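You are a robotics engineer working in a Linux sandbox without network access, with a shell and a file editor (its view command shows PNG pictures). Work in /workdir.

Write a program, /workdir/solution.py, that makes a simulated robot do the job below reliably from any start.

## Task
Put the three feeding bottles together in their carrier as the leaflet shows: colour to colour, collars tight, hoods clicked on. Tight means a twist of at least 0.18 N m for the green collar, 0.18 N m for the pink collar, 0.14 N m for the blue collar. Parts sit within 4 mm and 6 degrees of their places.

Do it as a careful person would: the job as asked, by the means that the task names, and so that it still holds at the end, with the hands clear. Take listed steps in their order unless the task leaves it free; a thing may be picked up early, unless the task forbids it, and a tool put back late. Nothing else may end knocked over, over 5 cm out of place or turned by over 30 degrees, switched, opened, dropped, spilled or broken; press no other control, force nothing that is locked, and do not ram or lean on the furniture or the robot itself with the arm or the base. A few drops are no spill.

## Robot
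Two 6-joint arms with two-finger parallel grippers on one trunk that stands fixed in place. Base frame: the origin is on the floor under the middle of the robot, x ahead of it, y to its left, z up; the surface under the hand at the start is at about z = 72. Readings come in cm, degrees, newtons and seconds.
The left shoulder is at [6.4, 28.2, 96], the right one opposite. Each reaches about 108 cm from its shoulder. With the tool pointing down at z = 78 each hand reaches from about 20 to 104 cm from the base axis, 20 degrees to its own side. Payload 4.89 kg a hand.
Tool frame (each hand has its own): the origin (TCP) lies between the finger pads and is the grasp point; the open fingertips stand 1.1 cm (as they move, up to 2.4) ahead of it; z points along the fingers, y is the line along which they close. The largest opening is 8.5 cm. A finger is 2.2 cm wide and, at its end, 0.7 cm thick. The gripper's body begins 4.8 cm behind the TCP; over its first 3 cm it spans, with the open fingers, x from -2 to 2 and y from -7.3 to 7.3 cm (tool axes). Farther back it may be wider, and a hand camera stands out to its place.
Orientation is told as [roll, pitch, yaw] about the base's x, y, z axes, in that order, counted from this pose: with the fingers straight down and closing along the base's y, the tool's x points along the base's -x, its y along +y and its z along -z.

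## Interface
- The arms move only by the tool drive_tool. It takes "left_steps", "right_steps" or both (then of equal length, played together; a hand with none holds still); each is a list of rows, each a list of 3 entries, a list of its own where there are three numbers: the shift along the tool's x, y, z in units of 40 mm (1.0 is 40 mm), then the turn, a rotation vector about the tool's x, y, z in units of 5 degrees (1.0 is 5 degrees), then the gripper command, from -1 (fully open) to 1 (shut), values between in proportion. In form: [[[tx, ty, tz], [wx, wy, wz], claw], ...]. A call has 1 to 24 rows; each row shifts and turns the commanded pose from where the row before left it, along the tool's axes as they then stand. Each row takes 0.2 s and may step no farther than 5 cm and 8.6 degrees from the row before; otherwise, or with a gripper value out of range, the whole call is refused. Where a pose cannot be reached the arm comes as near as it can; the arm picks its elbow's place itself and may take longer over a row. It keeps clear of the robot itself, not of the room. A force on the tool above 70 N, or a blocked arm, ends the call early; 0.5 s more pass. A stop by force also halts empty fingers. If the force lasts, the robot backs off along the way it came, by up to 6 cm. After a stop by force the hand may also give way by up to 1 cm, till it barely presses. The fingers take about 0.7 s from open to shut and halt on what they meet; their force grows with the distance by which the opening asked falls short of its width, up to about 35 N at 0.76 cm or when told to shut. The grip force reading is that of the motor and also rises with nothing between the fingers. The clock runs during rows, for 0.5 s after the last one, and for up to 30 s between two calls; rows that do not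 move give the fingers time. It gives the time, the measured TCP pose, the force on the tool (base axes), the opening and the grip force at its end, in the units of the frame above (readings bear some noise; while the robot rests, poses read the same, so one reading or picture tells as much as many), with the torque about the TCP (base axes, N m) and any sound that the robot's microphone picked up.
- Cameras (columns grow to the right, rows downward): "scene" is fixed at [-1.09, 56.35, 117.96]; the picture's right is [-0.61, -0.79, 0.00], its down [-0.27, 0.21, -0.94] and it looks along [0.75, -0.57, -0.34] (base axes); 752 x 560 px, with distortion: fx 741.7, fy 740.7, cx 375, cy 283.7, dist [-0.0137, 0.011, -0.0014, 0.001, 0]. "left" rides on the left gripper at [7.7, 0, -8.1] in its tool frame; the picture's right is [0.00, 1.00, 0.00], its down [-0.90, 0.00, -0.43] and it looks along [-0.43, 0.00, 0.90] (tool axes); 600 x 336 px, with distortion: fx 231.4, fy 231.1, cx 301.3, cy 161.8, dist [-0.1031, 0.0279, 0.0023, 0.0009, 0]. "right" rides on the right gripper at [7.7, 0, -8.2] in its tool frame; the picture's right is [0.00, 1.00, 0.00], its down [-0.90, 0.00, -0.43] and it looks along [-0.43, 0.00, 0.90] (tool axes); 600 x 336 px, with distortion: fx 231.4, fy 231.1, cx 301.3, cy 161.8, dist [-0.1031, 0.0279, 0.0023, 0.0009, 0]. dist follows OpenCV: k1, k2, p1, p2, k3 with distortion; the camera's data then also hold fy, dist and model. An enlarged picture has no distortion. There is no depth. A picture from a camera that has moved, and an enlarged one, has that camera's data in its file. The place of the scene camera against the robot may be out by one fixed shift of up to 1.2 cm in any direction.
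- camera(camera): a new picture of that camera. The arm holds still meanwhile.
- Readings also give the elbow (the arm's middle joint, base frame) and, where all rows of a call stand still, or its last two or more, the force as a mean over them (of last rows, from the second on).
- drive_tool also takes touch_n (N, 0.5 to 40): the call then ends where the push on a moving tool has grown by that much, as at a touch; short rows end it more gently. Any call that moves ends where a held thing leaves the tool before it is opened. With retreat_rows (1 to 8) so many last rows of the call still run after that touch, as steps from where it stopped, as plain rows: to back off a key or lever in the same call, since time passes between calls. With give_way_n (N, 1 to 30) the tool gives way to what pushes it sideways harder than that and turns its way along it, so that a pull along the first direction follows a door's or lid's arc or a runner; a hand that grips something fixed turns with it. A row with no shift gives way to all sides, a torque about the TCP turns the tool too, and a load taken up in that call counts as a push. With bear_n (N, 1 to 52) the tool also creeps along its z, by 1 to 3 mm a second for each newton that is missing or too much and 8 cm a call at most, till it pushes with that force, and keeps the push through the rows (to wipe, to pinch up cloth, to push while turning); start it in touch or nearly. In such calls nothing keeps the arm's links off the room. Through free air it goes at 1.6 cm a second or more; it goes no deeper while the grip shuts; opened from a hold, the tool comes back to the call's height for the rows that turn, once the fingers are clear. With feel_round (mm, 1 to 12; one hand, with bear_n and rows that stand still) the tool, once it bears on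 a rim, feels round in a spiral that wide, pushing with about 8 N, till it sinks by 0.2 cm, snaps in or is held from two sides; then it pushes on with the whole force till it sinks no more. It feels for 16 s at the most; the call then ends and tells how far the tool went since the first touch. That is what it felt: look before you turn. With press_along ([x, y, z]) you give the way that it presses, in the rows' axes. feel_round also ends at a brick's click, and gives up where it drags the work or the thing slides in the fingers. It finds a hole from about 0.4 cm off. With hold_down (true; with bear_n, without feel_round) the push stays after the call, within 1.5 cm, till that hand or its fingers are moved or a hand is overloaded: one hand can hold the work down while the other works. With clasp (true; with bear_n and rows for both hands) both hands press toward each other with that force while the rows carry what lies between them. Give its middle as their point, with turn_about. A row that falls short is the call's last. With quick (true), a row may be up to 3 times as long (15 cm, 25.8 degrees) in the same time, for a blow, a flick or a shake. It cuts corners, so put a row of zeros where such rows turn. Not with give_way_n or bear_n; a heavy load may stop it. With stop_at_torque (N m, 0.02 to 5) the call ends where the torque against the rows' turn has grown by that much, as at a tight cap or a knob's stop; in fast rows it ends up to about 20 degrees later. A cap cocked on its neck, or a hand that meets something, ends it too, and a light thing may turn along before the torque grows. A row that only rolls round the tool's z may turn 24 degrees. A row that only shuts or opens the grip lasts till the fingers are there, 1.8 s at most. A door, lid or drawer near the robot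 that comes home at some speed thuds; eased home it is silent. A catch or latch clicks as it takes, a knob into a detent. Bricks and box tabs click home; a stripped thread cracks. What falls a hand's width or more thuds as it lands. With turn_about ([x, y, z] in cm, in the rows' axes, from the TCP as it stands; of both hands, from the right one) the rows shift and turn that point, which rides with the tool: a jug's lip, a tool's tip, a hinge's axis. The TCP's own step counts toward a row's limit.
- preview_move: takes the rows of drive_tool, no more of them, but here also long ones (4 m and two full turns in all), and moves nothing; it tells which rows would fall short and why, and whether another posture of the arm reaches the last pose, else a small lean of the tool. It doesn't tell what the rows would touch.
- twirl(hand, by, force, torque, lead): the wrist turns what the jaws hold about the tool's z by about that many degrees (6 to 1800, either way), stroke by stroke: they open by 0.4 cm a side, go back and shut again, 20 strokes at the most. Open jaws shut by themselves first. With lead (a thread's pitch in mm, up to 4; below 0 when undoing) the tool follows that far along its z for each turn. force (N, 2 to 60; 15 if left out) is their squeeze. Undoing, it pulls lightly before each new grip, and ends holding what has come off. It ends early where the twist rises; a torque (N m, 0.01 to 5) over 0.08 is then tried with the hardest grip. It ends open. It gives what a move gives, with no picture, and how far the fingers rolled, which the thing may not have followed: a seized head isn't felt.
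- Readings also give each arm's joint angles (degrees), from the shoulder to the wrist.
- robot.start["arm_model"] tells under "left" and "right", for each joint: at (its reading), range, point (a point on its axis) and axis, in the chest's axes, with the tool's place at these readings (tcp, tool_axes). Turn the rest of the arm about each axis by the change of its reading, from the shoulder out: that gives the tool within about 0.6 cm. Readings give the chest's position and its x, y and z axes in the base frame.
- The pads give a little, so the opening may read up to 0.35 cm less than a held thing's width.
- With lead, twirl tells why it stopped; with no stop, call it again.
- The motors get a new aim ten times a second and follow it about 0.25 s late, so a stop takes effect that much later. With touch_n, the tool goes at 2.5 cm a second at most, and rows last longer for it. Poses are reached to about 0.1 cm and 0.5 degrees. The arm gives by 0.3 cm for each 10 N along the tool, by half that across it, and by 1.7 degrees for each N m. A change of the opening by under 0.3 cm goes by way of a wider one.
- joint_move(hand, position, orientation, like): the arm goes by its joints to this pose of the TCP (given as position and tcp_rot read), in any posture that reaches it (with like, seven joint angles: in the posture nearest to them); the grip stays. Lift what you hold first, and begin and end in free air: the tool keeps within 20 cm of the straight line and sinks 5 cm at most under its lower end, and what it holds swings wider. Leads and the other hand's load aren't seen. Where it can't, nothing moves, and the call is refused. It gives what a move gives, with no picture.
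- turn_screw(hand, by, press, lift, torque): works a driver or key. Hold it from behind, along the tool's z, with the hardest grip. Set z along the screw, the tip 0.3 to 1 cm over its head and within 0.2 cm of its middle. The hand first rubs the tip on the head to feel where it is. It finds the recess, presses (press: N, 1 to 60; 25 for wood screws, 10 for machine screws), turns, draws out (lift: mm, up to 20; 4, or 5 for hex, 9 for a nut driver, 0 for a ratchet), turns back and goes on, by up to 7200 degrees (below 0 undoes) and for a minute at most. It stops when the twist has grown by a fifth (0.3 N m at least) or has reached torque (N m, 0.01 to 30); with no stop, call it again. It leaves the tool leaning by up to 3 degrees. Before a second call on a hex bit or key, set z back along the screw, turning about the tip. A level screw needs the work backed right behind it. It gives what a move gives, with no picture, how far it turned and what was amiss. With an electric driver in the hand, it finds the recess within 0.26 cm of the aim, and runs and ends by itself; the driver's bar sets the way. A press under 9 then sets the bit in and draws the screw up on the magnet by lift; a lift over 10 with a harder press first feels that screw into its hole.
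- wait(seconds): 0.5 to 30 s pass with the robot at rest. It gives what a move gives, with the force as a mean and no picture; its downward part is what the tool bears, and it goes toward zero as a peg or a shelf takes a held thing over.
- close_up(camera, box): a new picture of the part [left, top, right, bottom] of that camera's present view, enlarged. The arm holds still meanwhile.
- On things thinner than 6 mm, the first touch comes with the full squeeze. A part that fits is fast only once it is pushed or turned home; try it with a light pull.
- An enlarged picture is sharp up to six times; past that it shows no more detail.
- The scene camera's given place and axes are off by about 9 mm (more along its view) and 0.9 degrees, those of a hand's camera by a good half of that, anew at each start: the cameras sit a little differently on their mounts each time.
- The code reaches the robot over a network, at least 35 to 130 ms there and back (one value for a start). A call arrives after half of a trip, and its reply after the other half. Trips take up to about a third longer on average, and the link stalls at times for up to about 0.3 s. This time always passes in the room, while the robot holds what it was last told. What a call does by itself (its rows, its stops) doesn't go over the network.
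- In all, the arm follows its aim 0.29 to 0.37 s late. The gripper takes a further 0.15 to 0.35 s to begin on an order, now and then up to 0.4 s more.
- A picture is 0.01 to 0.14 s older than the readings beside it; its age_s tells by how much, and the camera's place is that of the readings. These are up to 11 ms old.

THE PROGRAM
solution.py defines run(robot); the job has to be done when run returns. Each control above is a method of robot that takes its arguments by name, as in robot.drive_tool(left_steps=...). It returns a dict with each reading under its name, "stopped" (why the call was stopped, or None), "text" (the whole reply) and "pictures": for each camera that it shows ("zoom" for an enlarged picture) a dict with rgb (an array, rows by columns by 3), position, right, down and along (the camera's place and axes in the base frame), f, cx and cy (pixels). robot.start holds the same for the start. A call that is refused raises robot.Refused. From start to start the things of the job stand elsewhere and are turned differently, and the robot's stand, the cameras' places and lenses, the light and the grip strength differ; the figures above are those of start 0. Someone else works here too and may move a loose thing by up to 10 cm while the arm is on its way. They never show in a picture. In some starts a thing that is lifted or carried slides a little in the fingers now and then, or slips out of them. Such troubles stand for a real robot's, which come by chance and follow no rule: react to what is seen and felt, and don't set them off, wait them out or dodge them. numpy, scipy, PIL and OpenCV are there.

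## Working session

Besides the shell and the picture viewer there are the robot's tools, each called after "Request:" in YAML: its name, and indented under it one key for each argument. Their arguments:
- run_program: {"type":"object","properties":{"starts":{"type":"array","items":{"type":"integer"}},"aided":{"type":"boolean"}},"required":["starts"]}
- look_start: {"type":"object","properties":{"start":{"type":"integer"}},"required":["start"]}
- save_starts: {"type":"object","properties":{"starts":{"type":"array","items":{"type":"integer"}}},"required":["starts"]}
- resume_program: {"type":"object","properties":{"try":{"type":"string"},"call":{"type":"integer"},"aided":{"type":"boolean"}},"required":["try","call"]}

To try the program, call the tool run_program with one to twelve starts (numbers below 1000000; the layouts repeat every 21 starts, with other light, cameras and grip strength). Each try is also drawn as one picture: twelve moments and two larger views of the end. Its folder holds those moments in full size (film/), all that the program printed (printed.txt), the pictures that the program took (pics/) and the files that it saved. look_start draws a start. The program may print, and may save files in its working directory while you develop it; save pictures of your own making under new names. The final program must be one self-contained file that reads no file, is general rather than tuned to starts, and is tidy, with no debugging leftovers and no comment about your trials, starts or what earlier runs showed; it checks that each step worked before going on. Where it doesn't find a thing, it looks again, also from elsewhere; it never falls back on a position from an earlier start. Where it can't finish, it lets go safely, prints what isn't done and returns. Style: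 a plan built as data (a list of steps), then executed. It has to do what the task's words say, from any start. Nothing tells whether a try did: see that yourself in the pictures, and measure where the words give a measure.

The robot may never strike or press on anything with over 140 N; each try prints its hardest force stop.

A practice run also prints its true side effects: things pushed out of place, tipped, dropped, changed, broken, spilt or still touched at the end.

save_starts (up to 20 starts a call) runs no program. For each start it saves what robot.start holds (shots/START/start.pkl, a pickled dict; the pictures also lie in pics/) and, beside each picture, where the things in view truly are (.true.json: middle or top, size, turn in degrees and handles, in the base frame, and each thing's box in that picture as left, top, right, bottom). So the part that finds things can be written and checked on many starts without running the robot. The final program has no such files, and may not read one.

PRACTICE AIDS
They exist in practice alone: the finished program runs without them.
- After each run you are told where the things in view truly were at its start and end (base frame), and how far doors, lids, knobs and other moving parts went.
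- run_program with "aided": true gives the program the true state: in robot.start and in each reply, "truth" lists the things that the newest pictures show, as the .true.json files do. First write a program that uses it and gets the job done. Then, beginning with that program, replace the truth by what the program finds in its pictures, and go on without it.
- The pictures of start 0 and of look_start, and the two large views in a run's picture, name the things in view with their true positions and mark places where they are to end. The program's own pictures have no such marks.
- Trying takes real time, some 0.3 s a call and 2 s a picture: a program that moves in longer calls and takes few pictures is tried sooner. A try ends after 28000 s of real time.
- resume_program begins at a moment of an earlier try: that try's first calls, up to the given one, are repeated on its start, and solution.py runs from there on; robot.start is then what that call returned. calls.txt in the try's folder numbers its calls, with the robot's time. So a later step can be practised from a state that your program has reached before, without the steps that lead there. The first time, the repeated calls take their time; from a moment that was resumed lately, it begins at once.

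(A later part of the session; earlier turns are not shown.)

```bash
cd /workdir; cat src/g_detect.py src/h_plan.py
```

```text
# ---------------------------------------------------------------- finding the parts

# The tilts, in degrees from upright, at which each kind of part can rest on a level surface.
RESTS = {"bottle": (0, 90), "hood": (0, 94, 180), "collar": (0, 90, 180), "teat": (0, 108, 180), "tube": (0, 79, 180)}


class ColourVolume:
    """How much each place over the table looks like each colour, on average over the views."""
    CELL = 0.5

    def __init__(self, views, low, high, colours, known):
        self.low = np.array(low, float)
        steps = [np.arange(a, b, self.CELL).astype(np.float32) for a, b in zip(low, high)]
        self.points = np.stack(np.meshgrid(*steps, indexing="ij"), -1)
        sums = {colour: np.zeros((2, *self.points.shape[:3]), np.float32) for colour in colours}
        for view in views:
            rows, columns, seen = map(np.array, zip(*map(view.locate, self.points)))
            for colour, (total, count) in sums.items():
                mask, telling = view.coloured(colour)
                for thing in known:
                    if colour == "white" and thing.kind in ("leaflet", "plate", "cup"):
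                        telling = telling & ~view.area(thing.surface())
                counts = seen & telling[rows, columns]
                total += mask[rows, columns] * counts
                count += counts
        self.shares = {colour: total / np.maximum(count + 0.3, min(len(views), 3))
                       for colour, (total, count) in sums.items()}
        for thing in known:
            self.remove(thing)

    def remove(self, thing):
        """Takes out what a known thing accounts for."""
        first, last = (np.maximum((thing.middle + sign * (thing.size + 1) - self.low) / self.CELL, 0).astype(int)
                       for sign in (-1, 1))
        box = tuple(slice(a, b + 1) for a, b in zip(first, last))
        for layer, points in enumerate(self.points[box]):
            taken = thing.distance(points) < (0.2 if thing.kind in GROUND else 0.6)
            for share in self.shares.values():
                share[box][layer][taken] = 0

    def guesses(self, kind, colour, world, count, perched=False):
        """The poses in which a part would best be filled with its colour: a few at each of that many
        places. They rest on the ground or, if perched, are at any height and tilt."""
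        share = self.shares[colour]
        if perched:
            middles, tilts, step = self.points[ndimage.maximum_filter(share > 0.5, 3)], range(0, 181, 30), 30
        else:
            middles, tilts, step = self.points[ndimage.maximum_filter(share.max(axis=2) > 0.5, 7), 0], RESTS[kind], 15
        found, ground = [], world.ground(middles)
        for tilt in tilts if len(middles) else ():
            for direction in range(0, 360, step if 0 < tilt < 180 else 360):
                axis = turn(heading(direction), tilt) @ UP
                part = Part(kind, colour, -axis * SOLIDS[kind].height / 2, axis)
                points = part.surface(0.8)
                if not perched:
                    middles[:, 2] = ground - points[:, 2].min()
                points = points[np.linspace(0, len(points) - 1, 40).astype(int)] * [0.85, 0.85, 1]
                index = np.rint((middles[:, None] + points - self.low) / self.CELL).astype(int)
                fill = share.ravel()[np.ravel_multi_index(index.T, share.shape, mode="clip")].mean(axis=0)
                for _ in range(count):
                    best = np.argmax(fill)
                    found.append(replace(part, foot=part.foot + middles[best], score=fill[best] + 0.1 * (tilt == 0)))
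                    fill[np.linalg.norm(middles - middles[best], axis=1) < 2.5] = 0
        places = []
        for part in sorted(found, key=lambda part: -part.score):
            place = next((place for place in places if apart(place[0].middle, part.middle) < part.size + 0.5), None)
            if place is None:
                places.append([part])
            elif len(place) < 4 and all(part.axis @ other.axis < 0.75 for other in place):
                place.append(part)
        return [part for place in places[:count] for part in place if part.score > max(0.3, 0.6 * place[0].score)]


def filled(part, views, things):
    """How much of what the views show of the part has its colour."""
    points, others = part.surface(0.8), neighbours(part, things)
    points = part.at((points - part.foot) @ part.axis[:, None]) * 0.2 + points * 0.8
    shares = []
    for view in views:
        rows, columns, seen = view.locate(points)
        for other in others:
            seen[seen] = ~other.hides(points[seen], view.eye)
        shares.append(view.coloured(part.colour)[0][rows[seen], columns[seen]])
    shares = np.concatenate(shares)
    return shares.mean() if len(shares) else 0.0


def evident(part, views, things):
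    """Whether the views show the part there, by its colour or by its edges."""
    return filled(part, views, things) > 0.3 or fit(part, views, (0.2,), things, lean=0).score > 0.35


def fit_loose(guess, views, world, things, reaches=(1.2, 0.7, 0.4), lean=14):
    """A loose part fitted to the views, and scored by its edges and its colour. A guess that rests on
    the ground stays on it."""
    def resting(part):
        point = world.lowest(part)
        return [(UP, point, world.ground(point), 0.1)]

    things, prior = neighbours(guess, things), None if world.perched(guess) else resting
    part = fit(guess, views, reaches, things, lean, prior)
    points, upright = part.surface(), UP * np.sign(part.axis[2])
    if prior and abs(part.axis[2]) > 0.97 and np.ptp(world.ground(points[points[:, 2] < points[:, 2].min() + 1.5])) == 0:
        standing = replace(part, foot=part.middle - upright * part.solid.height / 2, axis=upright)
        part = fit(standing, views, reaches[-2:], things, 0, prior)
    return replace(part, score=part.score * filled(part, views, things))


def detect(wanted, views, world, seats, area, least):
    """Finds the wanted (kind, colour) pairs that are in the area, whose corners are given from the board's middle.
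    Large kinds come first; of each, first those that plainly rest on the ground, then, down to the least score,
    those that may be perched on something, such as on one of the seats."""
    corners, top = world.board.pose.at[:2] + area, max(part.middle[2] + 7 for part in seats)
    volume = ColourVolume(views, [*corners.min(axis=0), world.table + 0.25], [*corners.max(axis=0), top],
                          {colour for _, colour in wanted}, world.things())
    found, missing = [], Counter(wanted)

    def merit(part):
        """An upright part looks much like an inverted one that is sunk in the ground."""
        inverted = (part.tilt > 135) * (0.03 + 0.4 * max(-world.rise(part), 0) if 180 in RESTS[part.kind] else 0.3)
        return part.score * (1 - inverted - 0.15 * world.perched(part))

    for kinds, perched in product((("bottle",), ("hood", "collar"), ("teat", "tube")), (False, True)):
        guesses = []
        for (kind, colour), count in missing.items():
            if kind in kinds and count:
                guesses += volume.guesses(kind, colour, world, 1 + 2 * count)
                if perched:
                    guesses += volume.guesses(kind, colour, world, 1 + count, perched)
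                    guesses += [replace(seat, colour=colour) for seat in seats if seat.kind == kind]
        fits = [fit_loose(guess, views, world, world.things() + found) for guess in guesses]
        for part in sorted(fits, key=merit, reverse=True):
            surface, known = part.surface(), world.loose + found
            lenient = perched and all(apart(point, part.middle) > 2 for point in world.ruled_out)
            if (missing[part.kind, part.colour] and merit(part) > (least if lenient else 0.42)
                    and all(apart(other.middle, part.middle) > 2.8 for other in known)
                    and all(thing.distance(surface).min() > -0.45 for thing in known + list(world.mounted.values()))):
                missing[part.kind, part.colour] -= 1
                found.append(part)
                volume.remove(part)
    return found


# ---------------------------------------------------------------- planning how to hold things

AMPLE, HOVER, LIFT = 1.5, 6.0, 4.0


@dataclass(frozen=True)
class Grip:
    """A way to hold a part: its width there, the band of its height that the pads take, and how much
    narrower an opening is asked. The part's axis lies no farther than bite within the pads' edges.
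    Held so, it may have to be let go as much as drop over its seat."""
    width: float
    low: float
    high: float
    squeeze: float = 1.3
    bite: float = 1.1
    cost: float = 0.0
    drop: float = 0.0

    @property
    def wide(self):
        return self.width + 1.4

    @property
    def tight(self):
        return max(self.width - self.squeeze, 0.0)

    def pose(self, part, side, lean):
        """The tool pose that closes along side and leans by that many degrees from the part's axis."""
        side = unit(side - part.axis * (part.axis @ side))
        pointing = turn(side, lean) @ -part.axis
        axes = np.array([np.cross(side, pointing), side, pointing]).T
        far_edge, sign = (self.low, 1) if abs(lean) <= 90 else (self.high, -1)
        back = sign * part.axis @ axes
        inward = np.array([np.copysign(1, back[0]), 0, -1])
        inset = inward * np.minimum(self.bite, (self.high - self.low) / 4 / (np.abs(back) + 1e-6))
        far_corner = np.array([-1.1 * inward[0], 0, fingertip(self.width)])
        return Pose(part.at(far_edge + sign * inset @ back) - axes @ (far_corner + inset), axes)

    def shallower(self):
        return replace(self, bite=self.bite / 2, cost=self.cost + 2)

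    def agrees(self, gap):
        return -min(0.55, self.squeeze - 0.17) < gap - self.width < 0.3


# The vent tubes are brittle, so they are squeezed gently. The grips near a foot serve only to move a part elsewhere.
GRIPS = {"bottle": [Grip(5.2, 5.5, 8.5), Grip(5.2, 4.0, 8.5, cost=0.1),
                    Grip(5.2, 2.2, 5.2, cost=0.4), Grip(5.2, 0.5, 3.5, cost=0.8)],
         "tube": [Grip(1.7, 7.95, 8.7, squeeze=0.42), Grip(3.6, 6.9, 8.4, squeeze=0.55, cost=0.3, drop=0.8),
                  Grip(0.68, 4.2, 6.4, squeeze=0.42, bite=0.6, cost=0.6),
                  Grip(0.68, 2.8, 5.0, squeeze=0.42, bite=0.6, cost=0.9)],
         "teat": [Grip(2.5, 0.45, 1.3), Grip(1.15, 2.6, 4.0, cost=0.6)],
         "collar": [Grip(5.04, 0.25, 1.2)],
         "hood": [Grip(5.06, 0.5, 2.4)]}
GRIPS = {kind: grips + [grip.shallower() for grip in grips] for kind, grips in GRIPS.items()}


@dataclass
class Grasp:
    """A grip on a part where it is now."""
    arm: Arm
    part: Part
    grip: Grip
    side: np.ndarray
    lean: float

    @property
    def pose(self):
        return self.grip.pose(self.part, self.side, self.lean)

    @property
    def depth(self):
        """How far the tool has to back for the fingertips to clear the part."""
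        return depth(self.pose.relative(self.part))

    def cost(self, world):
        pose, lifted = self.pose, self.pose.shifted(LIFT * UP)
        return crowding(world, self.arm, [(pose, self.grip.width), (lifted, self.grip.width, pose.relative(self.part))] + [
            (pose.backed(back), self.grip.wide) for back in np.linspace(0, self.depth + HOVER, 5)], self.part)

    def likeness(self, other):
        """From 0, for another arm or grip, up to 2, for the same pose as well."""
        same = self.arm is other.arm and self.grip is other.grip
        return same * (1 + max(np.sum(self.pose.axes * other.pose.axes) - 2, 0) * (apart(self.pose.at, other.pose.at) < 3))


def depth(load):
    return fingertip(2 * load.solid.radius) - load.surface()[:, 2].min() + 1.0


@cache
def parked_beside(hand):
    """The other arm where it is parked, as balls."""
    other = HANDS[1 - HANDS.index(hand)]
    return body(other, PARKED[other], OPEN)


def crowding(world, arm, stands, work):
    """A cost for how near the arm comes to things and to its joints' ends in these (pose, gap[, load])
    stands; infinite where it would touch. It may touch the part that it works on, and come close to
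    what is above or below that."""
    spare = min(posture(arm.name, stand[0]).spare for stand in stands)
    if spare < 4:
        return np.inf
    spheres = np.concatenate([hull(arm.name, *stand) for stand in stands])
    across_middle = spheres[spheres[:, 1] * SIDE[arm.name] < 0]
    if len(across_middle) and distance_between(across_middle, parked_beside(arm.name)) < ROOMY:
        return np.inf
    cost = max(1 - spare / 25, 0) ** 2
    for thing, distance in world.distances(spheres).items():
        if thing is not work:
            margin = 0.35 if thing.kind in GROUND or apart(thing.middle[:2], work.middle[:2]) < 1 else AMPLE
            cost += 2 * max(1 - distance / margin, 0) ** 3 if distance > 0.08 else np.inf
    return cost


def cheapest(options, further_cost):
    """The least total cost among the (cost, option) pairs, and its option or None."""
    least, best = np.inf, None
    for cost, option in sorted(options, key=lambda each: each[0]):
        if cost >= least:
            break
        cost += further_cost(option)
        if cost < least:
            least, best = cost, option
    return least, best


@cache
def nominal_load(kind, grip, lean):
    """The part in the tool frame, or None if the gripper would press on it with more than the pads."""
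    part = Part(kind, "grey", np.zeros(3))
    load = grip.pose(part, heading(0), lean).relative(part)
    pieces = gripper(round(grip.width, 1))
    pads, rest = ((load.distance(spheres[:, :3]) - spheres[:, 3]).min()
                  for spheres in map(np.concatenate, (pieces[:4], pieces[4:])))
    return load if pads > -0.15 and rest > 0.15 else None


def seating(tool, load, seat):
    """The pose next to tool that puts the load on the seat."""
    axes = turn_onto(tool.axes @ load.axis, seat.axis) @ tool.axes
    return Pose(seat.foot - axes @ load.foot, axes)


def plan_seating(world, arm, grip, load, seat):
    """The cost and the tool pose of the best way to put the load on the seat."""
    def cost(pose):
        pose = pose.shifted(grip.drop * UP)
        return crowding(world, arm, [(pose.shifted(rise * UP), grip.width) for rise in (0, 4, 9, 14)]
                        + [(pose.backed(back), grip.wide) for back in (0, 3, 6, 10)], seat)

    first = seating(Pose(seat.foot, TOOL_DOWN), load, seat)
    poses = [first.turned(turn(UP, degrees), seat.middle) for degrees in range(0, 360, 15) if first.axes[2, 2] < 0.02]
    return cheapest([(abs(posture(arm.name, pose).roll) / 900, pose) for pose in poses], cost)


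def plan_grasp(world, arms, parts, seats, failed=()):
    """The best grasp on one of the parts with which it can be put on one of the seats, or None. It
    prefers the first seats, and keeps away from the grasps that have failed."""
    kind = seats[0].kind

    @cache
    def seating_cost(arm, grip, lean):
        load = nominal_load(kind, grip, lean)
        return cheapest(list(enumerate(seats)), lambda seat: plan_seating(world, arm, grip, load, seat)[0])[0]

    def cost(grasp):
        taking = grasp.cost(world) + 0.2 * sum(map(grasp.likeness, failed))
        return taking + seating_cost(grasp.arm, grasp.grip, grasp.lean) if taking < np.inf else taking

    options = []
    for part in parts:
        level = unit(np.cross(part.axis, UP) if part.tilt > 5 else heading(90))
        sides = [turn(part.axis, spin) @ level for spin in np.arange(0, 360, 15 if part.tilt < 45 else 7.5)]
        for side, lean in product(sides, range(-170, 181, 10)):
            steepness = angle_between(turn(side, lean) @ part.axis, UP)
            for grip, arm in product(GRIPS[kind], arms):
                if steepness < 65 and nominal_load(kind, grip, lean):
                    awkward = abs(lean) / 40 + (steepness / 45) ** 2 + apart(part.middle, PARKED[arm.name].at) / 100
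                    options.append((grip.cost + awkward, Grasp(arm, part, grip, side, lean)))
    return cheapest(options, cost)[1]


# The ways to put a part down, the best first: its tilt, and how far over the board it is let go.
# A collar does not lie, but tips upright from its edge.
PUT_DOWN = {"bottle": [(0, 0), (90, 0), (-90, 0)], "tube": [(79, 0), (-79, 0), (0, 0)], "teat": [(0, 0), (108, 0), (-108, 0)],
            "collar": [(0, 0), (58, 0), (-58, 0), (60, 2), (-60, 2)], "hood": [(0, 0), (94, 0), (-94, 0)]}


def free_spots(world, part):
    """Poses in which to put the part down at the roomiest places on the board, the best first and upside down last."""
    places = world.board.pose.place(level_grid((-9, -30), (10, 31), 0, 2).reshape(-1, 3))
    room = np.min([thing.distance(places + 2 * UP) for thing in world.things() if thing.kind not in GROUND], axis=0)
    best = places[np.argmax(room)]
    second = places[np.argmax(room * (np.linalg.norm(places - best, axis=1) > 12))]
    for (tilt, rise), place in product(PUT_DOWN[part.kind] + [(180, 0)], (best, second)):
        spot = Part(part.kind, part.colour, np.zeros(3), turn(heading(90), tilt) @ UP)
        yield spot.moved(shift=place - [*spot.middle[:2], spot.surface(0.2)[:, 2].min() - rise])


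def plan_lookout(rig, arm, above, base):
    """A pose beside above from which the arm's camera sees base past the load."""
    def hidden(pose):
        pieces = [placed(pose, piece) for piece in gripper(round(arm.gap, 1))[:4] + skin(arm.load)]
        view = View(arm.lens, arm.mount, pose, pieces)
        free = rig.room(arm, [pose, pose.shifted(10 * UP)]) > 1.0
        return 1 - view.shows(base.outline(view.eye)[0]).mean() if free else np.inf

    shifts = [distance * heading(degrees) + rise * UP
              for distance, degrees, rise in product((3, 6, 9), range(0, 360, 45), (0, 4))]
    return cheapest([(np.linalg.norm(shift) / 40, above.shifted(shift)) for shift in shifts], hidden)[1] or above


def plan_watch(rig, arm, poses, target):
    """A pose from which the other arm's camera sees the target from the side, along the line on which
    this arm's fingers close, while this arm goes through the poses."""
    watcher, side = rig.other(arm), poses[0].axes[:, 1]
    worker = np.concatenate([body(arm.name, pose, arm.grip.wide) for pose in poses])
    points = target + np.arange(-3, 4)[:, None] * UP
    beside = [part for part in rig.world.things() if isinstance(part, Part) and apart(part.middle[:2], target[:2]) > 3]

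    def cost(pose):
        if (posture(watcher.name, pose).spare < 8 or rig.world.room(watcher.hull(pose)) < ROOMY
                or distance_between(body(watcher.name, pose, OPEN), worker) < ROOMY or not rig.route(watcher, pose)):
            return np.inf
        return np.any([part.hides(points, pose.place(CAMERA.at)) for part in beside], axis=0).mean()

    options = []
    for yaw, rise, distance in product(range(0, 360, 15), (15, 25, 40), (26, 33)):
        eye = target + distance * (np.sin(np.radians(rise)) * UP - np.cos(np.radians(rise)) * heading(yaw))
        askew = 1 - abs(heading(yaw) @ side)
        far = distance / 60 + apart(eye, watcher.aim.at) / 150
        options.append((2 * askew + rise / 100 + far, camera_pose(eye, target, yaw)))
    return cheapest(options, cost)[1]


HOLD, TWIST = Grip(5.2, 4.6, 8.5), Grip(5.04, 0.0, 1.2)


def plan_tightening(rig, bottle, collar, failed=()):
    """A grasp that holds the bottle from the side, the grasp on the collar that begins the longest
    stroke beside it, and that stroke's angle; or None."""
    world, yaws = rig.world, np.arange(0, 360, 10)

    @cache
    def twisting(arm):
        """The arm's hull at each yaw at which it is free of the things."""
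        poses = [TWIST.pose(collar, heading(yaw), 0) for yaw in yaws]
        stands = [[(pose, TWIST.width), (pose, TWIST.wide), (pose.backed(4), TWIST.wide)] for pose in poses]
        return [hull(arm.name, *stand[1]) if crowding(world, arm, stand, collar) < 2 else None for stand in stands]

    def stroke(hold):
        """The first yaw, and the angle, of the longest clockwise stroke."""
        holder = body(hold.arm.name, hold.pose, HOLD.width)
        free = [each is not None and distance_between(each, holder) > 0.5 for each in twisting(rig.other(hold.arm))]
        lengths = [np.argmin([free[i - k] for k in range(8)] + [False]) - 1 for i in range(len(yaws))]
        rolls = [abs(posture(rig.other(hold.arm).name, TWIST.pose(collar, heading(yaw), 0)).roll) for yaw in yaws]
        first = np.argmax(np.array(lengths) - np.array(rolls) / 400)
        return yaws[first], 10 * lengths[first]

    def cost(hold):
        stands = [(hold.pose.backed(back), HOLD.wide - 0.3) for back in np.linspace(0, hold.depth + 2, 4)]
        crowded = crowding(world, hold.arm, stands, bottle)
        angle = stroke(hold)[1] if crowded < np.inf else 0
        return crowded + (70 - angle) / 20 + 0.2 * sum(map(hold.likeness, failed)) if angle >= 20 else np.inf

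    options = [(abs(abs(lean) - 65) / 50, Grasp(arm, bottle, HOLD, heading(yaw), lean))
               for arm, yaw, lean in product(rig.arms, range(0, 360, 15), (-50, -58, -66, -74, -82, 66, 74, 82, 90))]
    hold = cheapest(options, cost)[1]
    if hold is None:
        return None
    yaw, angle = stroke(hold)
    return hold, Grasp(rig.other(hold.arm), collar, TWIST, heading(yaw), 0), angle
```

```bash
cd /workdir; sed -n 1,260p src/i_job.py
```

```text
# ---------------------------------------------------------------- the job

@dataclass(frozen=True)
class Seat:
    """Where a kind of part goes: what it is centred on, how high its foot ends over the cup's floor, how far
    over that it first meets anything, the push in newtons that takes it home, and the sound that it then makes."""
    on: str
    height: float
    entry: float
    push: float
    sound: str = ""


SEATS = {"bottle": Seat("cup", 0.0, 3.2, 8), "tube": Seat("bottle", 3.7, 1.0, 5), "teat": Seat("tube", 11.45, 0.9, 6),
         "collar": Seat("bottle", 10.7, 1.1, 8), "hood": Seat("collar", 11.3, 0.9, 25, "snap")}
OWN_COLOURS = {"tube": "white", "teat": "amber"}
TIGHT = {"green": 0.18, "pink": 0.18, "blue": 0.14}
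TWIST_MARGIN = 0.22
# A collar goes down by PITCH a turn, and takes between these many degrees to be tight.
PITCH, LEAST_TURN, MOST_TURN = 0.3, 500, 1200

# Places for the cameras as (eye, target, yaw). They are given from the middle cup and for the left hand.
OVER_TABLE = [((-22, 40, 38), (-8, 36, 0), 0), ((3, 42, 36), (0, 36, 0), 0),
              ((3, 14, 38), (-2, 14, 0), 0), ((-22, 12, 38), (-8, 14, 0), 0)]
NEAR_CARRIER = [((-3, 12, 25), (-3, 0, 0), -90), ((-22, 0, 24), (-2, 0, 0), 0),
                ((-4, 0, 26), (-3, 0, 0), 0), ((-6, -9, 25), (-2, 0, 0), 70)]
OVER_BACK = [((2, 54, 35), (32, 46, 0), 0), ((14, 46, 35), (38, 42, 0), 0), ((6, 30, 37), (34, 38, 0), 0)]
ELSEWHERE = [(0, 0, 0), (8, -9, -4), (-5, 9, -2), (4, 16, 2)]
# Where parts are looked for, from the board's middle: round the board, and at the back of the table on the left.
AROUND, BACK = np.array([(-26, -66), (34, 66)]), np.array([(14, 0), (60, 66)])


def colour_of(kind, place):
    return OWN_COLOURS.get(kind, place)


def misfit(part, seat):
    """How far a part is seen off its seat; over 1 is more than an error of sight."""
    return max(apart(part.middle, seat.middle) / 0.45, part.tilt / 7) if part.name == seat.name else np.inf


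class Job:
    """The steps of the job. Each checks its own result and raises Trouble if that is not as it should be."""

    def __init__(self, robot):
        self.world = World()
        self.rig = Rig(robot, self.world)
        self.fast, self.turned = set(), Counter()
        self.surveyed = self.just_surveyed = self.cleared = False
        self.blocked, self.tried, self.insertions = None, [], 0

    # ------------------------------------------------------------ looking

    def tour(self, arm, places, offset=(0, 0, 0)):
        """Takes the camera to each of the places in turn."""
        mirror = np.array([1, SIDE[arm.name], 1])
        for eye, target, yaw in places:
            origin = self.world.carrier.pose.at
            self.rig.view_from(arm, origin + np.add(eye, offset) * mirror, origin + target * mirror, yaw * mirror[1])
            yield

    def seek_carrier(self):
        """Looks for the carrier from high over the table, with one camera and from one place after another."""
        world, rig = self.world, self.rig
        world.carrier, world.fixed = None, [block("unknown", (25, -80, world.table), (115, 80, 99))]
        for (x, y), arm in product(((52, 4), (66, -6), (40, 20), (75, 25)), rig.arms):
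            eye = np.array([x, y * SIDE[arm.name], 115.0])
            rig.view_from(arm, eye, eye + [12, 0, -42], 0)
            world.carrier = find_carrier([rig.look(arm)], world.table)
            if world.carrier:
                return
        raise Trouble("the carrier is not to be seen")

    def calibrate(self):
        """Measures the carrier and the cameras' mounts together. Gives the whole pictures taken on the way."""
        world, rig = self.world, self.rig
        behind = world.carrier.pose.at[0] + 18
        world.fixed = [block("unknown", (20, -70, world.table), (100, 70, 83)),
                       block("unknown", (behind, -70, world.table), (behind + 20, 70, 98.5))]
        views, zooms = [], []
        for arm in rig.arms:
            for i, _ in enumerate(self.tour(arm, OVER_TABLE + NEAR_CARRIER)):
                views.append(rig.look(arm))
                zooms += [rig.look(arm, (dot.foot + 2 * cup.middle) / 3, 5)
                          for dot, cup in zip(world.carrier.dots, world.carrier.cups.values()) if i > 1]
        mounts = [arm.mount for arm in rig.arms]
        carrier, score = fit_carrier(world.carrier, zooms, (2, 1.2, 0.7, 0.4, 0.25, 0.2), mounts=mounts, table=world.table)
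        if score < 0.35:
            for arm in rig.arms:
                arm.mount = Mount()
            raise Trouble("the cameras could not be calibrated on the carrier")
        for view in views:
            view.update()
        world.carrier, world.table = carrier, carrier.pose.at[2] - Carrier.RISE
        return views

    def set_up(self):
        """Finds the carrier, calibrates the cameras on it and finds everything else."""
        world = self.world
        self.seek_carrier()
        views = self.calibrate()
        world.board = find_board(views, world.carrier)
        world.fixed = [world.board, *find_pegs(views, world.board), find_leaflet(views, world.carrier)]
        self.find_parts([view for view in views if view.eye[2] > world.table + 32])
        self.surveyed = not self.missing()

    def seat(self, kind, place):
        return Part(kind, colour_of(kind, place), self.world.carrier.cups[place].foot + SEATS[kind].height * UP)

    def missing(self):
        """The kinds and colours of the parts that are neither in their places, nor held, nor known to lie about."""
        wanted = Counter((kind, colour_of(kind, place)) for kind, place in product(SEATS, COLOURS))
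        known = [*self.world.loose, *self.world.mounted.values(), *(arm.load for arm in self.rig.arms if arm.load)]
        return list((wanted - Counter((part.kind, part.colour) for part in known)).elements())

    def find_missing(self, views, area, least=0.28):
        """Notes the missing parts that the views show in the area. One that needs no click may be in its place."""
        world = self.world
        seats = {(kind, place): self.seat(kind, place)
                 for place in COLOURS for kind in [*SEATS][len(world.stack(place)) - 1:][:1]}
        for part in detect(self.missing(), views, world, seats.values(), area, least) if self.missing() else ():
            taken = {key: seat for key, seat in seats.items() if misfit(part, seat) < 0.65 and not SEATS[part.kind].sound}
            world.mounted.update(taken)
            if not taken:
                world.loose.append(part)

    def find_parts(self, views):
        """Finds the loose parts. A part on top of a stack becomes one of them if it shows somewhere else."""
        world = self.world
        world.loose = []
        tops = {(part.kind, place): part for place in COLOURS for part in world.stack(place)[1:][-1:]}
        doubtful = {key: part for key, part in tops.items()
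                    if key not in self.fast and not evident(part, views, world.things())}
        world.mounted = {key: part for key, part in world.mounted.items() if key not in doubtful}
        self.find_missing(views, AROUND)
        for key, part in doubtful.items():
            world.loose = [other for other in world.loose if other.name != part.name or apart(other.middle, part.middle) > 1]
            if (part.kind, part.colour) in self.missing():
                world.mounted[key] = part

    def survey(self):
        """Finds the carrier and the loose parts anew. While any is missing, it looks at the back of the table,
        then takes a fainter match, and then looks from elsewhere."""
        world = self.world
        for offset, faint in zip(ELSEWHERE, (0.23, 0.23, 0.18, 0.18)):
            views = [self.rig.look(arm) for arm in self.rig.arms for _ in self.tour(arm, OVER_TABLE, offset)]
            old = world.carrier
            new, score = fit_carrier(old, views, (1.5, 0.8, 0.4), world.mounted.values())
            if score < 0.35:
                new = fit_carrier(find_carrier(views, world.table) or old, views, (1.5, 0.8, 0.4))[0]
            world.carrier = new
            world.mounted = {key: new.pose.carried(old.pose.relative(part)) for key, part in world.mounted.items()}
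            self.find_parts(views)
            for arm in self.rig.arms:
                if self.missing():
                    far_views = [self.rig.look(arm) for _ in self.tour(arm, OVER_BACK, offset)]
                    self.find_missing(far_views, BACK * [1, SIDE[arm.name]])
            self.find_missing(views, AROUND, faint)
            if not self.missing():
                break
        self.surveyed = self.just_surveyed = True

    def check_around(self, arm, point, radius):
        """Makes sure that no loose part near the point has been moved."""
        near = [part for part in self.world.loose if apart(part.middle[:2], point[:2]) < radius]
        if near and not self.just_surveyed:
            view, things = self.rig.look(arm), self.world.things()
            for part in near:
                if Edges(part, view, 0.5, neighbours(part, things)).share > 0.7 and filled(part, [view], things) < 0.12:
                    raise Changed(f"the {part.name} has been moved")

    def sight_loose(self, part, views):
        """Measures a loose part afresh."""
        world = self.world
        seen = fit_loose(part, views, world, world.things(), (1.0, 0.5, 0.25), lean=6)
        world.loose[world.loose.index(part)] = seen
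        if not evident(seen, views[-1:], world.things()):
            world.ruled_out.append(part.middle)
            raise Changed(f"the {part.name} is not where it was")
        return seen

    def sight_standing(self, part, views):
        """Measures afresh where a cup, or a part in its place, stands. One level view does not tell how far off it is."""
        sight = unit(part.middle - views[0].eye)
        kept = [UP, sight] if len(views) == 1 and abs(sight[2]) < 0.5 else [UP]
        seen = fit(part, views, (0.8, 0.4, 0.2), self.world.things(), 0,
                   lambda each: [(direction, each.foot, direction @ part.foot, 0.002) for direction in kept])
        if seen.score < 0.25 or apart(seen.foot, part.foot) > 0.6 and not self.just_surveyed:
            raise Changed(f"the {part.name} in the carrier is not where it was")
        return seen

    def sight_load(self, arm):
        """Measures, with both cameras, how the part sits between the fingers. Tells by how much that has changed."""
        side = arm.pose.axes[:, 1]
        guess = replace(arm.pose.carried(arm.load), pinch=side * np.sqrt(max(1 - arm.gap / arm.grip.width, 0)))
        views = [self.rig.look(each, guess.middle, guess.size + 1, at_load=True) for each in self.rig.arms]

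        def centred(part):
            return [(side, part.at(height), side @ arm.pose.at, 0.01) for height in (arm.grip.low, arm.grip.high)]

        def searched(degrees):
            turned = guess.moved(shift=-guess.middle).moved(turn(side, degrees), guess.middle)
            return fit(turned, views, (2.0, 1.0, 0.5, 0.3, 0.15), self.world.things(), 15, centred)

        fits = [fit(guess, views, (0.5, 0.3, 0.15), self.world.things(), 4, centred), searched(0)]
        if max(part.score for part in fits) < 0.42:
            fits += map(searched, range(30, 360, 30))
        seen = max(fits, key=lambda part: part.score)
        if seen.score < 0.25:
            raise Trouble(f"the {guess.name} cannot be made out between the fingers")
        arm.load = arm.pose.relative(replace(seen, pinch=arm.load.pinch))
        return max(apart(seen.at(height), guess.at(height)) for height in (0, seen.solid.height))

    def inspect(self, seat):
        """Measures, with both cameras, a part that should be on its seat."""
        views = [self.rig.look(arm, seat.middle, seat.size + 1) for arm in self.rig.arms]
        fits = [fit(seat, views, reaches, self.world.things(), lean)
                for reaches, lean in (((0.4, 0.2), 2), ((1.0, 0.5, 0.25), 5))]
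        return max(fits, key=lambda part: part.score)

    # ------------------------------------------------------------ handling

    def close_on(self, grasp, way_out):
        """Takes the open fingers the last of the way, feeling for anything in it, and shuts them."""
        arm = grasp.arm
        arm.way_out = way_out
        if self.rig.shift(arm, grasp.pose, step=0.5, touch_n=6):
            raise Changed(f"the fingers met something at the {grasp.part.name}")
        self.rig.settle(arm, grasp.pose)
        self.shut(grasp)

    def shut(self, grasp):
        self.rig.drive(grasp.arm, [grasp.grip.tight])
        if not grasp.grip.agrees(grasp.arm.gap):
            raise Changed(f"the fingers missed the {grasp.part.name}")

    def let_go(self, arm):
        """Opens the fingers and draws them back."""
        arm.load = None
        self.rig.drive(arm, [arm.grip.wide])
        self.rig.shift(arm, arm.aim.backed(arm.way_out), step=1.0, rest=2)
        arm.way_out = 0.0

    def take(self, grasp):
        """Picks up a part, which is measured twice on the way to it."""
        rig, arm, views = self.rig, grasp.arm, []
        self.tried.append(grasp)
        arm.grip = grasp.grip
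        rig.travel(arm, grasp.pose.backed(grasp.depth + HOVER), grasp.grip.wide)
        self.check_around(arm, grasp.part.middle, 20)
        for _ in range(2):
            views.append(rig.look(arm, grasp.part.middle, grasp.part.size + 1))
            before, grasp = grasp, replace(grasp, part=self.sight_loose(grasp.part, views))
            if apart(grasp.pose.at, before.pose.at) > 0.7 or grasp.cost(self.world) == np.inf:
                raise Trouble(f"the {grasp.part.name} needs another grasp")
            arm.aim = arm.pose
            if rig.shift(arm, grasp.pose.backed(grasp.depth), rest=2):
                raise Changed(f"the {arm.name} hand met something")
        self.just_surveyed = False
        self.close_on(grasp, grasp.depth)
```

```bash
cd /workdir; sed -n 261,510p src/i_job.py; cat src/j_run.py
```

```text
        self.world.loose.remove(grasp.part)
        arm.load, self.insertions = grasp.pose.relative(grasp.part), 0
        rig.shift(arm, arm.aim.shifted(LOW * UP), step=0.5)
        arm.way_out = 0.0

    def set_aside(self, arm):
        """Puts the load down on a free spot."""
        world, rig = self.world, self.rig
        goals = (plan_seating(world, arm, arm.grip, arm.load, spot)[1] for spot in free_spots(world, arm.load))
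        goal = next(filter(None, goals), None)
        if goal is None:
            raise Changed(f"there is no place to put the {arm.load.name} down")
        rig.travel(arm, goal.shifted(LOW * UP), low=True)
        beyond = 0.0 if world.perched(goal.carried(arm.load)) else 0.8
        rig.shift(arm, goal.shifted(-beyond * UP), step=0.3, touch_n=3)
        world.loose.append(arm.pose.carried(arm.load))
        arm.way_out, self.surveyed = depth(arm.load) + 3, False
        self.let_go(arm)

    def empty_hands(self):
        for arm in self.rig.arms:
            if arm.load:
                self.set_aside(arm)

    def make_room(self, point):
        """Moves the loose part next to the point to a free spot."""
        near = [part for part in self.world.loose if apart(part.middle[:2], point[:2]) < 20]
        for part in sorted(near, key=lambda part: apart(part.middle[:2], point[:2])):
            if grasp := plan_grasp(self.world, self.rig.arms, [part], list(free_spots(self.world, part)), self.tried):
                self.take(grasp)
                return self.set_aside(grasp.arm)

    def gets_hemmed_in(self, part):
        """Whether the part will be hard to get at once all that may go in before it stands in the carrier."""
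        if min(apart(part.middle[:2], cup.foot[:2]) for cup in self.world.carrier.cups.values()) > 14:
            return False
        kinds, place = [*SEATS][:[*SEATS].index(part.kind) + 1], part.colour if part.colour in COLOURS else COLOURS[1]
        later = copy(self.world)
        later.loose = [part]
        later.mounted = {key: self.seat(*key) for key in product(kinds, COLOURS) if key != (part.kind, place)}
        grasp = plan_grasp(later, self.rig.arms, [part], [self.seat(part.kind, place)])
        return grasp is None or grasp.cost(later) > 1

    def lower(self, arm, goal, seat):
        """Lowers the load until it bears, and feels for the way in if that is too soon. Tells whether it is home."""
        rig, rule, earlier = self.rig, SEATS[seat.kind], len(self.rig.heard)

        def home():
            if rule.sound:
                return rule.sound in rig.heard[earlier:]
            return arm.pose.carried(arm.load).foot[2] < seat.foot[2] + arm.grip.drop + 0.3

        entry = goal.shifted((rule.entry + arm.grip.drop + 0.6) * UP)
        if rig.shift(arm, entry, step=0.5, touch_n=5):
            return False
        rig.settle(arm, entry)
        rig.shift(arm, goal.shifted(-(0.4 + rule.push / 25) * UP), step=0.2, touch_n=rule.push)
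        if not home():
            rig.feel_in(arm, 1.4 * rule.push)
        return home()

    def insert(self, arm, seat, place):
        """Puts the load on the seat, which is first measured afresh, as is the load."""
        world, rig = self.world, self.rig
        self.insertions += 1
        goal = plan_seating(world, arm, arm.grip, arm.load, seat)[1]
        if goal is None or self.insertions > 3:
            self.set_aside(arm)
            raise Trouble(f"the {seat.name} does not go in as it was held")
        base = world.mounted.get((SEATS[seat.kind].on, place), world.carrier.cups[place])
        top = max(part.at(part.solid.height)[2] for part in world.stack(place))
        over = (top + 1.0 - seat.foot[2]) * UP
        rig.travel(arm, plan_lookout(rig, arm, goal.shifted(over + UP), base), low=True)
        views = [rig.look(arm, base.middle, base.size + 1)]
        rig.shift(arm, goal.shifted(over + UP))
        poses = [goal, goal.shifted(over + UP), goal.backed(depth(arm.load) + 3)]
        watch = plan_watch(rig, arm, poses, np.r_[seat.foot[:2], top + 1.5])
        if watch is None:
            raise Trouble(f"there is no place to watch the {seat.name} from")
        rig.travel(rig.other(arm), watch, OPEN, alone=False)
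        views.append(rig.look(rig.other(arm), base.middle, base.size + 1))
        seat.foot[:2] = self.sight_standing(base, views).foot[:2]
        for _ in range(3):
            change = self.sight_load(arm)
            if angle_between(goal.axes @ arm.load.axis, UP) > 25:
                raise Trouble(f"the {seat.name} is turned in the fingers")
            goal = seating(goal, arm.load, seat)
            rig.shift(arm, goal.shifted(over))
            if change < 0.3:
                break
        rig.settle(arm, goal.shifted(over), 0.15)
        self.just_surveyed = False
        if not self.lower(arm, goal, seat):
            rig.shift(arm, goal.shifted(over), step=1.0)
            raise Trouble(f"the {seat.name} stopped short of its place")
        arm.way_out = depth(arm.load) + 3
        world.mounted[seat.kind, place] = seat
        self.let_go(arm)

    def stroke(self, turner, start, angle, torque):
        """Turns the collar clockwise by the angle at most. Tells by how much, and whether the torque was reached."""
        def turned(degrees):
            return start.turned(turn(UP, -degrees), start.at).shifted(-degrees / 360 * PITCH * UP)

        poses = [turned(degrees) for degrees in np.linspace(0, angle, angle // 6 + 1)[1:]]
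        if self.rig.drive(turner, poses, stop_at_torque=0.13):
            done = bearing(start.axes[:, 0] @ turn(UP, bearing(turner.pose.axes[:, 0])))
            for degrees in np.arange(done, angle + 2, 2):
                self.rig.drive(turner, [turned(degrees)] * 4)
                if turner.moment[2] >= torque:
                    return degrees, True
        return angle, False

    def screw_down(self, twist, angle, place):
        """Turns the collar, stroke by stroke, until it is tight. If it binds early, it is eased back once."""
        rig, turner, start, eased = self.rig, twist.arm, twist.pose, False
        for _ in range(MOST_TURN // angle):
            degrees, bound = self.stroke(turner, start, angle, TIGHT[place] + TWIST_MARGIN)
            if bound and (eased or self.turned[place] > LEAST_TURN):
                return True
            if bound:
                eased = True
                rig.shift(turner, start)
            else:
                self.turned[place] += degrees
                rig.drive(turner, [TWIST.wide - 0.3, *glide(turner.name, turner.aim, start), start])
                rig.settle(turner, start, 0.15)
                self.shut(twist)
        return False

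    # ------------------------------------------------------------ the steps

    def clear_space(self):
        """Moves away, while they can still be reached, the parts that the bottles would hem in."""
        self.empty_hands()
        for part in list(filter(self.gets_hemmed_in, self.world.loose)):
            self.make_room(part.middle)
        self.cleared, self.tried = True, []

    def put(self, kind, place):
        world, seat = self.world, self.seat(kind, place)
        if not self.holder(kind, place):
            self.empty_hands()
            in_place = [part for part in world.loose if part.distance(seat.surface()).min() < 0.3]
            parts = [part for part in in_place or world.loose if part.name == seat.name]
            if not in_place + parts:
                raise Lost(f"the {seat.name} is not to be found")
            grasp = plan_grasp(world, self.rig.arms, parts, [seat], self.tried)
            if grasp is None:
                raise Blocked(f"there is no way to bring the {seat.name} to its place", (in_place + parts)[0].middle)
            self.take(grasp)
        arm = self.holder(kind, place)
        self.insert(arm, seat, place)
        if SEATS[kind].sound:
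            self.fast.add((kind, place))
        else:
            seen = self.inspect(seat)
            if seen.score < 0.2 or misfit(seen, seat) > 1:
                del world.mounted[kind, place]
                raise Changed(f"the {seat.name} is not in its place")
        self.tried = []
        self.rig.park(self.rig.other(arm))

    def tighten(self, kind, place):
        world, rig = self.world, self.rig
        self.empty_hands()
        plan = plan_tightening(rig, world.mounted["bottle", place], world.mounted[kind, place], self.tried)
        if plan is None:
            raise Blocked(f"there is no way to hold the {place} bottle", world.mounted[kind, place].middle)
        hold, twist, angle = plan
        holder, turner = hold.arm, twist.arm
        holder.grip, turner.grip = HOLD, TWIST
        self.tried.append(hold)
        rig.travel(holder, hold.pose.backed(hold.depth + 2), HOLD.wide - 0.3)
        self.check_around(holder, hold.pose.backed(10).at, 25)
        hold = replace(hold, part=self.sight_standing(hold.part, [rig.look(holder, hold.part.middle, 7)]))
        rig.settle(holder, hold.pose.backed(hold.depth), 0.1)
        self.close_on(hold, hold.depth + 2)
        rig.travel(turner, twist.pose.backed(7), TWIST.wide, alone=False)
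        twist = replace(twist, part=self.sight_standing(twist.part, [rig.look(turner, twist.part.middle, 4)]))
        rig.settle(turner, twist.pose.backed(4), 0.1)
        self.just_surveyed = False
        self.close_on(twist, 10.0)
        tight = self.screw_down(twist, angle, place)
        torque = turner.moment[2]
        self.let_go(turner)
        self.let_go(holder)
        if not tight:
            del world.mounted[kind, place], self.turned[place]
            raise Changed(f"the {place} collar does not take the thread")
        seat = world.mounted[kind, place] = twist.part.moved(shift=-2 * PITCH * UP)
        if self.turned[place] <= LEAST_TURN and self.inspect(seat).middle[2] > seat.middle[2] + PITCH:
            world.mounted[kind, place] = twist.part
            raise Trouble(f"the {place} collar binds before it is down")
        print(f"The {place} collar is tight at {torque:.2f} N m.")
        self.fast.add((kind, place))
        self.tried = []
        rig.park(holder)

    # ------------------------------------------------------------ between the steps

    def has(self, step):
        if step.action is Job.clear_space:
            return self.cleared
        return step.part in (self.fast if step.action is Job.tighten else self.world.mounted)

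    def holder(self, kind, place):
        """The arm that holds the part for that place, or None."""
        return next((arm for arm in self.rig.arms if arm.load and arm.load.name == self.seat(kind, place).name), None)

    def note(self, trouble):
        """Notes what a trouble calls for before the next step."""
        for arm in self.rig.arms:
            arm.aim = arm.pose
        self.surveyed &= not isinstance(trouble, Changed)
        self.blocked = trouble.point if isinstance(trouble, Blocked) else None

    def get_clear(self):
        """Takes the hands off whatever a step that failed has left them at."""
        for arm in sorted(self.rig.arms, key=lambda arm: -arm.pose.at[2]):
            if arm.way_out and not arm.load:
                self.let_go(arm)
            if self.world.room(arm.hull(arm.pose)) < 0.3:
                self.rig.shift(arm, arm.aim.shifted(2 * LIFT * UP), step=0.5, touch_n=15)

    def get_ready(self):
        """Gets the hands clear, finds what is not known, and makes room where there was none."""
        if self.world.board is None:
            self.set_up()
        self.get_clear()
        if self.blocked is not None:
            point, self.blocked = self.blocked, None
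            self.make_room(point)
        if not self.surveyed:
            self.survey()

    def clear_off(self):
        self.get_clear()
        self.empty_hands()
        for arm in self.rig.arms:
            self.rig.park(arm)


# ---------------------------------------------------------------- the plan

@dataclass(frozen=True)
class Step:
    """The stages follow the leaflet's order; within a stage the order is free. part is a kind of part and
    the colour of its place."""
    stage: int
    action: callable
    part: tuple = ()

    def __str__(self):
        return self.action.__name__.replace("_", " ") + (" the {} at the {} mark".format(*self.part) if self.part else "")


STAGES = [(Job.put, "bottle"),
          (Job.put, "tube"),
          (Job.put, "teat"),
          (Job.put, "collar"),
          (Job.tighten, "collar"),
          (Job.put, "hood")]
PLAN = [Step(0, Job.clear_space),
        *(Step(stage, action, (kind, place)) for stage, (action, kind) in enumerate(STAGES, 1) for place in COLOURS)]
TRIES = 12


def execute(job, plan, troubles):
    """Works through the plan until it is done or a step keeps failing."""
    failures = Counter()
    while not all(map(job.has, plan)) and max(failures.values(), default=0) < TRIES:
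        step = "get ready"
        try:
            job.get_ready()
            step = min((step for step in plan if not job.has(step)),
                       key=lambda step: (step.stage, not (step.part and job.holder(*step.part)), failures[step] // 2))
            step.action(job, *step.part)
        except troubles as trouble:
            print(f"Trying to {step}: {trouble}.")
            failures[step] += getattr(trouble, "weight", 1)
            job.note(trouble)


def run(robot):
    job, troubles = Job(robot), (Trouble, robot.Refused)
    execute(job, PLAN, troubles)
    for _ in range(3):
        try:
            job.clear_off()
            break
        except troubles as trouble:
            print(f"Trying to get the hands clear: {trouble}.")
            job.note(trouble)
    left = [str(step) for step in PLAN if not job.has(step)]
    print("Not done: " + "; ".join(left) if left else "All three bottles are put together.")
    if "crack" in job.rig.heard:
        print("Something was heard to crack.")
```

```bash
cd /workdir; cat dev/r5.py; echo ------; cat dev/r4.py; echo ------; cat dev/r2.py; echo -----; cat dev/r1.py; ls /tmp/su; cat /tmp/runs.txt
```

```text
exec(open('/workdir/dev/r1.py').read())
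_c=View.coloured; MODE=[None]
def coloured(s,colour):
    m,t=_c(s,colour)
    if colour=='white' and MODE[0]:
        size,lo,hi=MODE[0]; blue=cv2.GaussianBlur(s.levels[0][...,2],None,.6); k=int(size*s.f[0]/max(s.eye[2]-78,10))
        m=m*np.clip((cv2.morphologyEx(blue,cv2.MORPH_TOPHAT,np.ones((k,k)))-lo)/(hi-lo),0,1)
    return m,t
View.coloured=coloured
def load(run):
    w,M,ns=pickle.load(open(f'/tmp/su/{run}.pkl','rb')); R={r[0]:r for r in pics(run)}
    return w,M,R,[mkview(R[n],M[R[n][1]]) for n in ns]
if __name__=='__main__' and len(sys.argv)>1:
  for run in sys.argv[1:]:
    w,M,R,V=load(run); lay=int(run.split('start')[1])%21
    T=[Part(*a) for a in pickle.load(open(f'/workdir/dev/worlds/{lay}.pkl','rb'))['parts'] if a[0]=='tube'] if lay<20 else [p for p in w.loose if p.kind=='tube']
    w.loose=[p for p in w.loose if p.kind!='tube']; c=w.board.pose.at[:2]+AROUND; out=[]
    for MODE[0] in(None,(5,.08,.22),(4,.15,.3)):
        vol=ColourVolume(V,[*c.min(0),w.table+.25],[*c.max(0),84],{'white'},w.things()); G=vol.guesses('tube','white',w,9)
        best=[max([g.score for g in G if apart(g.middle,t.middle)<3] or [0]) for t in T]; false=max([g.score for g in G if min(apart(g.middle,t.middle) for t in T)>6] or [0])
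        out.append(f'true {min(best):.2f} false {false:.2f} fill {min(filled(t,V,w.things()) for t in T):.2f}')
    print(run,' | '.join(out),flush=True)
------
# caches the set-up of runs: r4.py run...
exec(open('/workdir/dev/r1.py').read())
for run in sys.argv[1:]:
  try:
    J,R,M=setup(run); w=J.world
    ns=[n for n in sorted(R) if R[n][1]!='zoom'][:17][1:]
    V=[mkview(R[n],M[R[n][1]]) for n in ns]; V=[v for v in V if v.eye[2]>w.table+32]
    J.find_parts(V); pickle.dump((w,M,[v.n for v in V]),open(f'/tmp/su/{run}.pkl','wb'))
    print(run,len(V),J.missing(),[round(float(p.score),2) for p in w.loose if p.kind=='tube'],flush=True)
  except Exception as e: print(run,'ERR',repr(e))
------
exec(open('/workdir/dev/r1.py').read())
J,R,M=setup('035_start4015'); w=J.world; print(w.carrier.pose.at,w.board.pose.at,w.fixed[-1].pose.at)
for k in [('bottle',c) for c in COLOURS]+[('tube','green')]: w.mounted[k]=J.seat(*k)
V=lambda ns:[mkview(R[n],M[R[n][1]],3.1 if R[n][1]=='left' else 8.5) for n in ns]
near=V([305,308,312,315,320,323,326,329]); J.find_parts(near); show([p for p in w.loose if p.kind=='tube']); print(J.missing())
base=list(w.loose)
for ns,sg in(([335,338,341],1),([346,349,353],-1),([419,422,425],1),([431,434,437],-1),([492,495,498],1),([503,506,509],-1),([544,547,550],1),([555,558,561],-1)):
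    w.loose=list(base); J.find_missing(V(ns),BACK*[1,sg]); print(ns); show(w.loose[len(base):])
for f in(.23,.18):
    w.loose=list(base); J.find_missing(near,AROUND,f); print(f); show(w.loose[len(base):])
for n in(357,369,440,448,566,731): print(n,R[n][3]['position'])
-----
exec(open('/workdir/dev/rp.py').read())
class FakeJob(Job):
    def __init__(s): s.world=World(); s.fast=set(); s.rig=type('R',(),{'arms':[]})()
def setup(run):
    R=pics(run); M={h:Mount() for h in HANDS}; hand=None; views=[]; zooms=[]; cnt=0
    for r in R[2:]:
        if r[1]!='zoom': hand=r[1]; cnt+=1
        if cnt>17: break
        (zooms if r[1]=='zoom' else views).append(mkview(r,M[hand]))
    c=find_carrier(views[:1],72.0)
    c,score=fit_carrier(c,zooms[:36],(2,1.2,0.7,0.4,0.25,0.2),mounts=list(M.values()),table=72.0)
    for v in views: v.update()
    J=FakeJob(); w=J.world; w.carrier=c; w.table=c.pose.at[2]-1.6; w.board=find_board(views[1:],c); w.fixed=[w.board,*find_pegs(views[1:],w.board),find_leaflet(views[1:],c)]
    return J,{r[0]:r for r in R if r[0]},M
def show(P): 
    for p in P: print('   ',p.name,p.middle.round(1),'tilt',round(p.tilt),'sc',round(p.score,2),'rise',round(J.world.rise(p),1))
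023_start10.pkl
023_start12.pkl
023_start13.pkl
023_start15.pkl
023_start17.pkl
023_start18.pkl
023_start19.pkl
023_start6.pkl
024_start21.pkl
024_start22.pkl
024_start23.pkl
024_start25.pkl
024_start26.pkl
024_start28.pkl
024_start30.pkl
024_start36.pkl
024_start37.pkl
024_start39.pkl
025_start24.pkl
025_start27.pkl
025_start29.pkl
025_start31.pkl
025_start32.pkl
025_start33.pkl
025_start38.pkl
025_start49.pkl
026_start1010.pkl
026_start1017.pkl
026_start1021.pkl
026_start1022.pkl
026_start1023.pkl
026_start1026.pkl
026_start1027.pkl
026_start20.pkl
027_start1008.pkl
027_start1009.pkl
027_start1012.pkl
027_start1013.pkl
027_start1014.pkl
027_start1018.pkl
027_start1020.pkl
027_start1024.pkl
031_start3004.pkl
031_start3006.pkl
031_start3008.pkl
031_start3010.pkl
031_start3012.pkl
031_start3014.pkl
031_start3016.pkl
034_start3007.pkl
034_start3009.pkl
034_start3013.pkl
034_start3015.pkl
034_start3017.pkl
034_start3019.pkl
034_start3021.pkl
034_start3023.pkl
035_start4011.pkl
035_start4012.pkl
035_start4013.pkl
035_start4014.pkl
035_start4015.pkl
035_start4016.pkl
035_start4017.pkl
035_start4018.pkl
023_start10
023_start12
023_start13
023_start15
023_start17
023_start18
023_start19
023_start6
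024_start21
024_start22
024_start23
024_start25
024_start26
024_start28
024_start30
024_start36
024_start37
024_start39
025_start24
025_start27
025_start29
025_start31
025_start32
025_start33
025_start38
025_start49
026_start1010
026_start1017
026_start1021
026_start1022
026_start1023
026_start1026
026_start1027
026_start20
027_start1008
027_start1009
027_start1012
027_start1013
027_start1014
027_start1018
027_start1020
027_start1024
031_start3004
031_start3006
031_start3008
031_start3010
031_start3012
031_start3014
031_start3016
034_start3007
034_start3009
034_start3013
034_start3015
034_start3017
034_start3019
034_start3021
034_start3023
035_start4011
035_start4012
035_start4013
035_start4014
035_start4015
035_start4016
035_start4017
035_start4018
```

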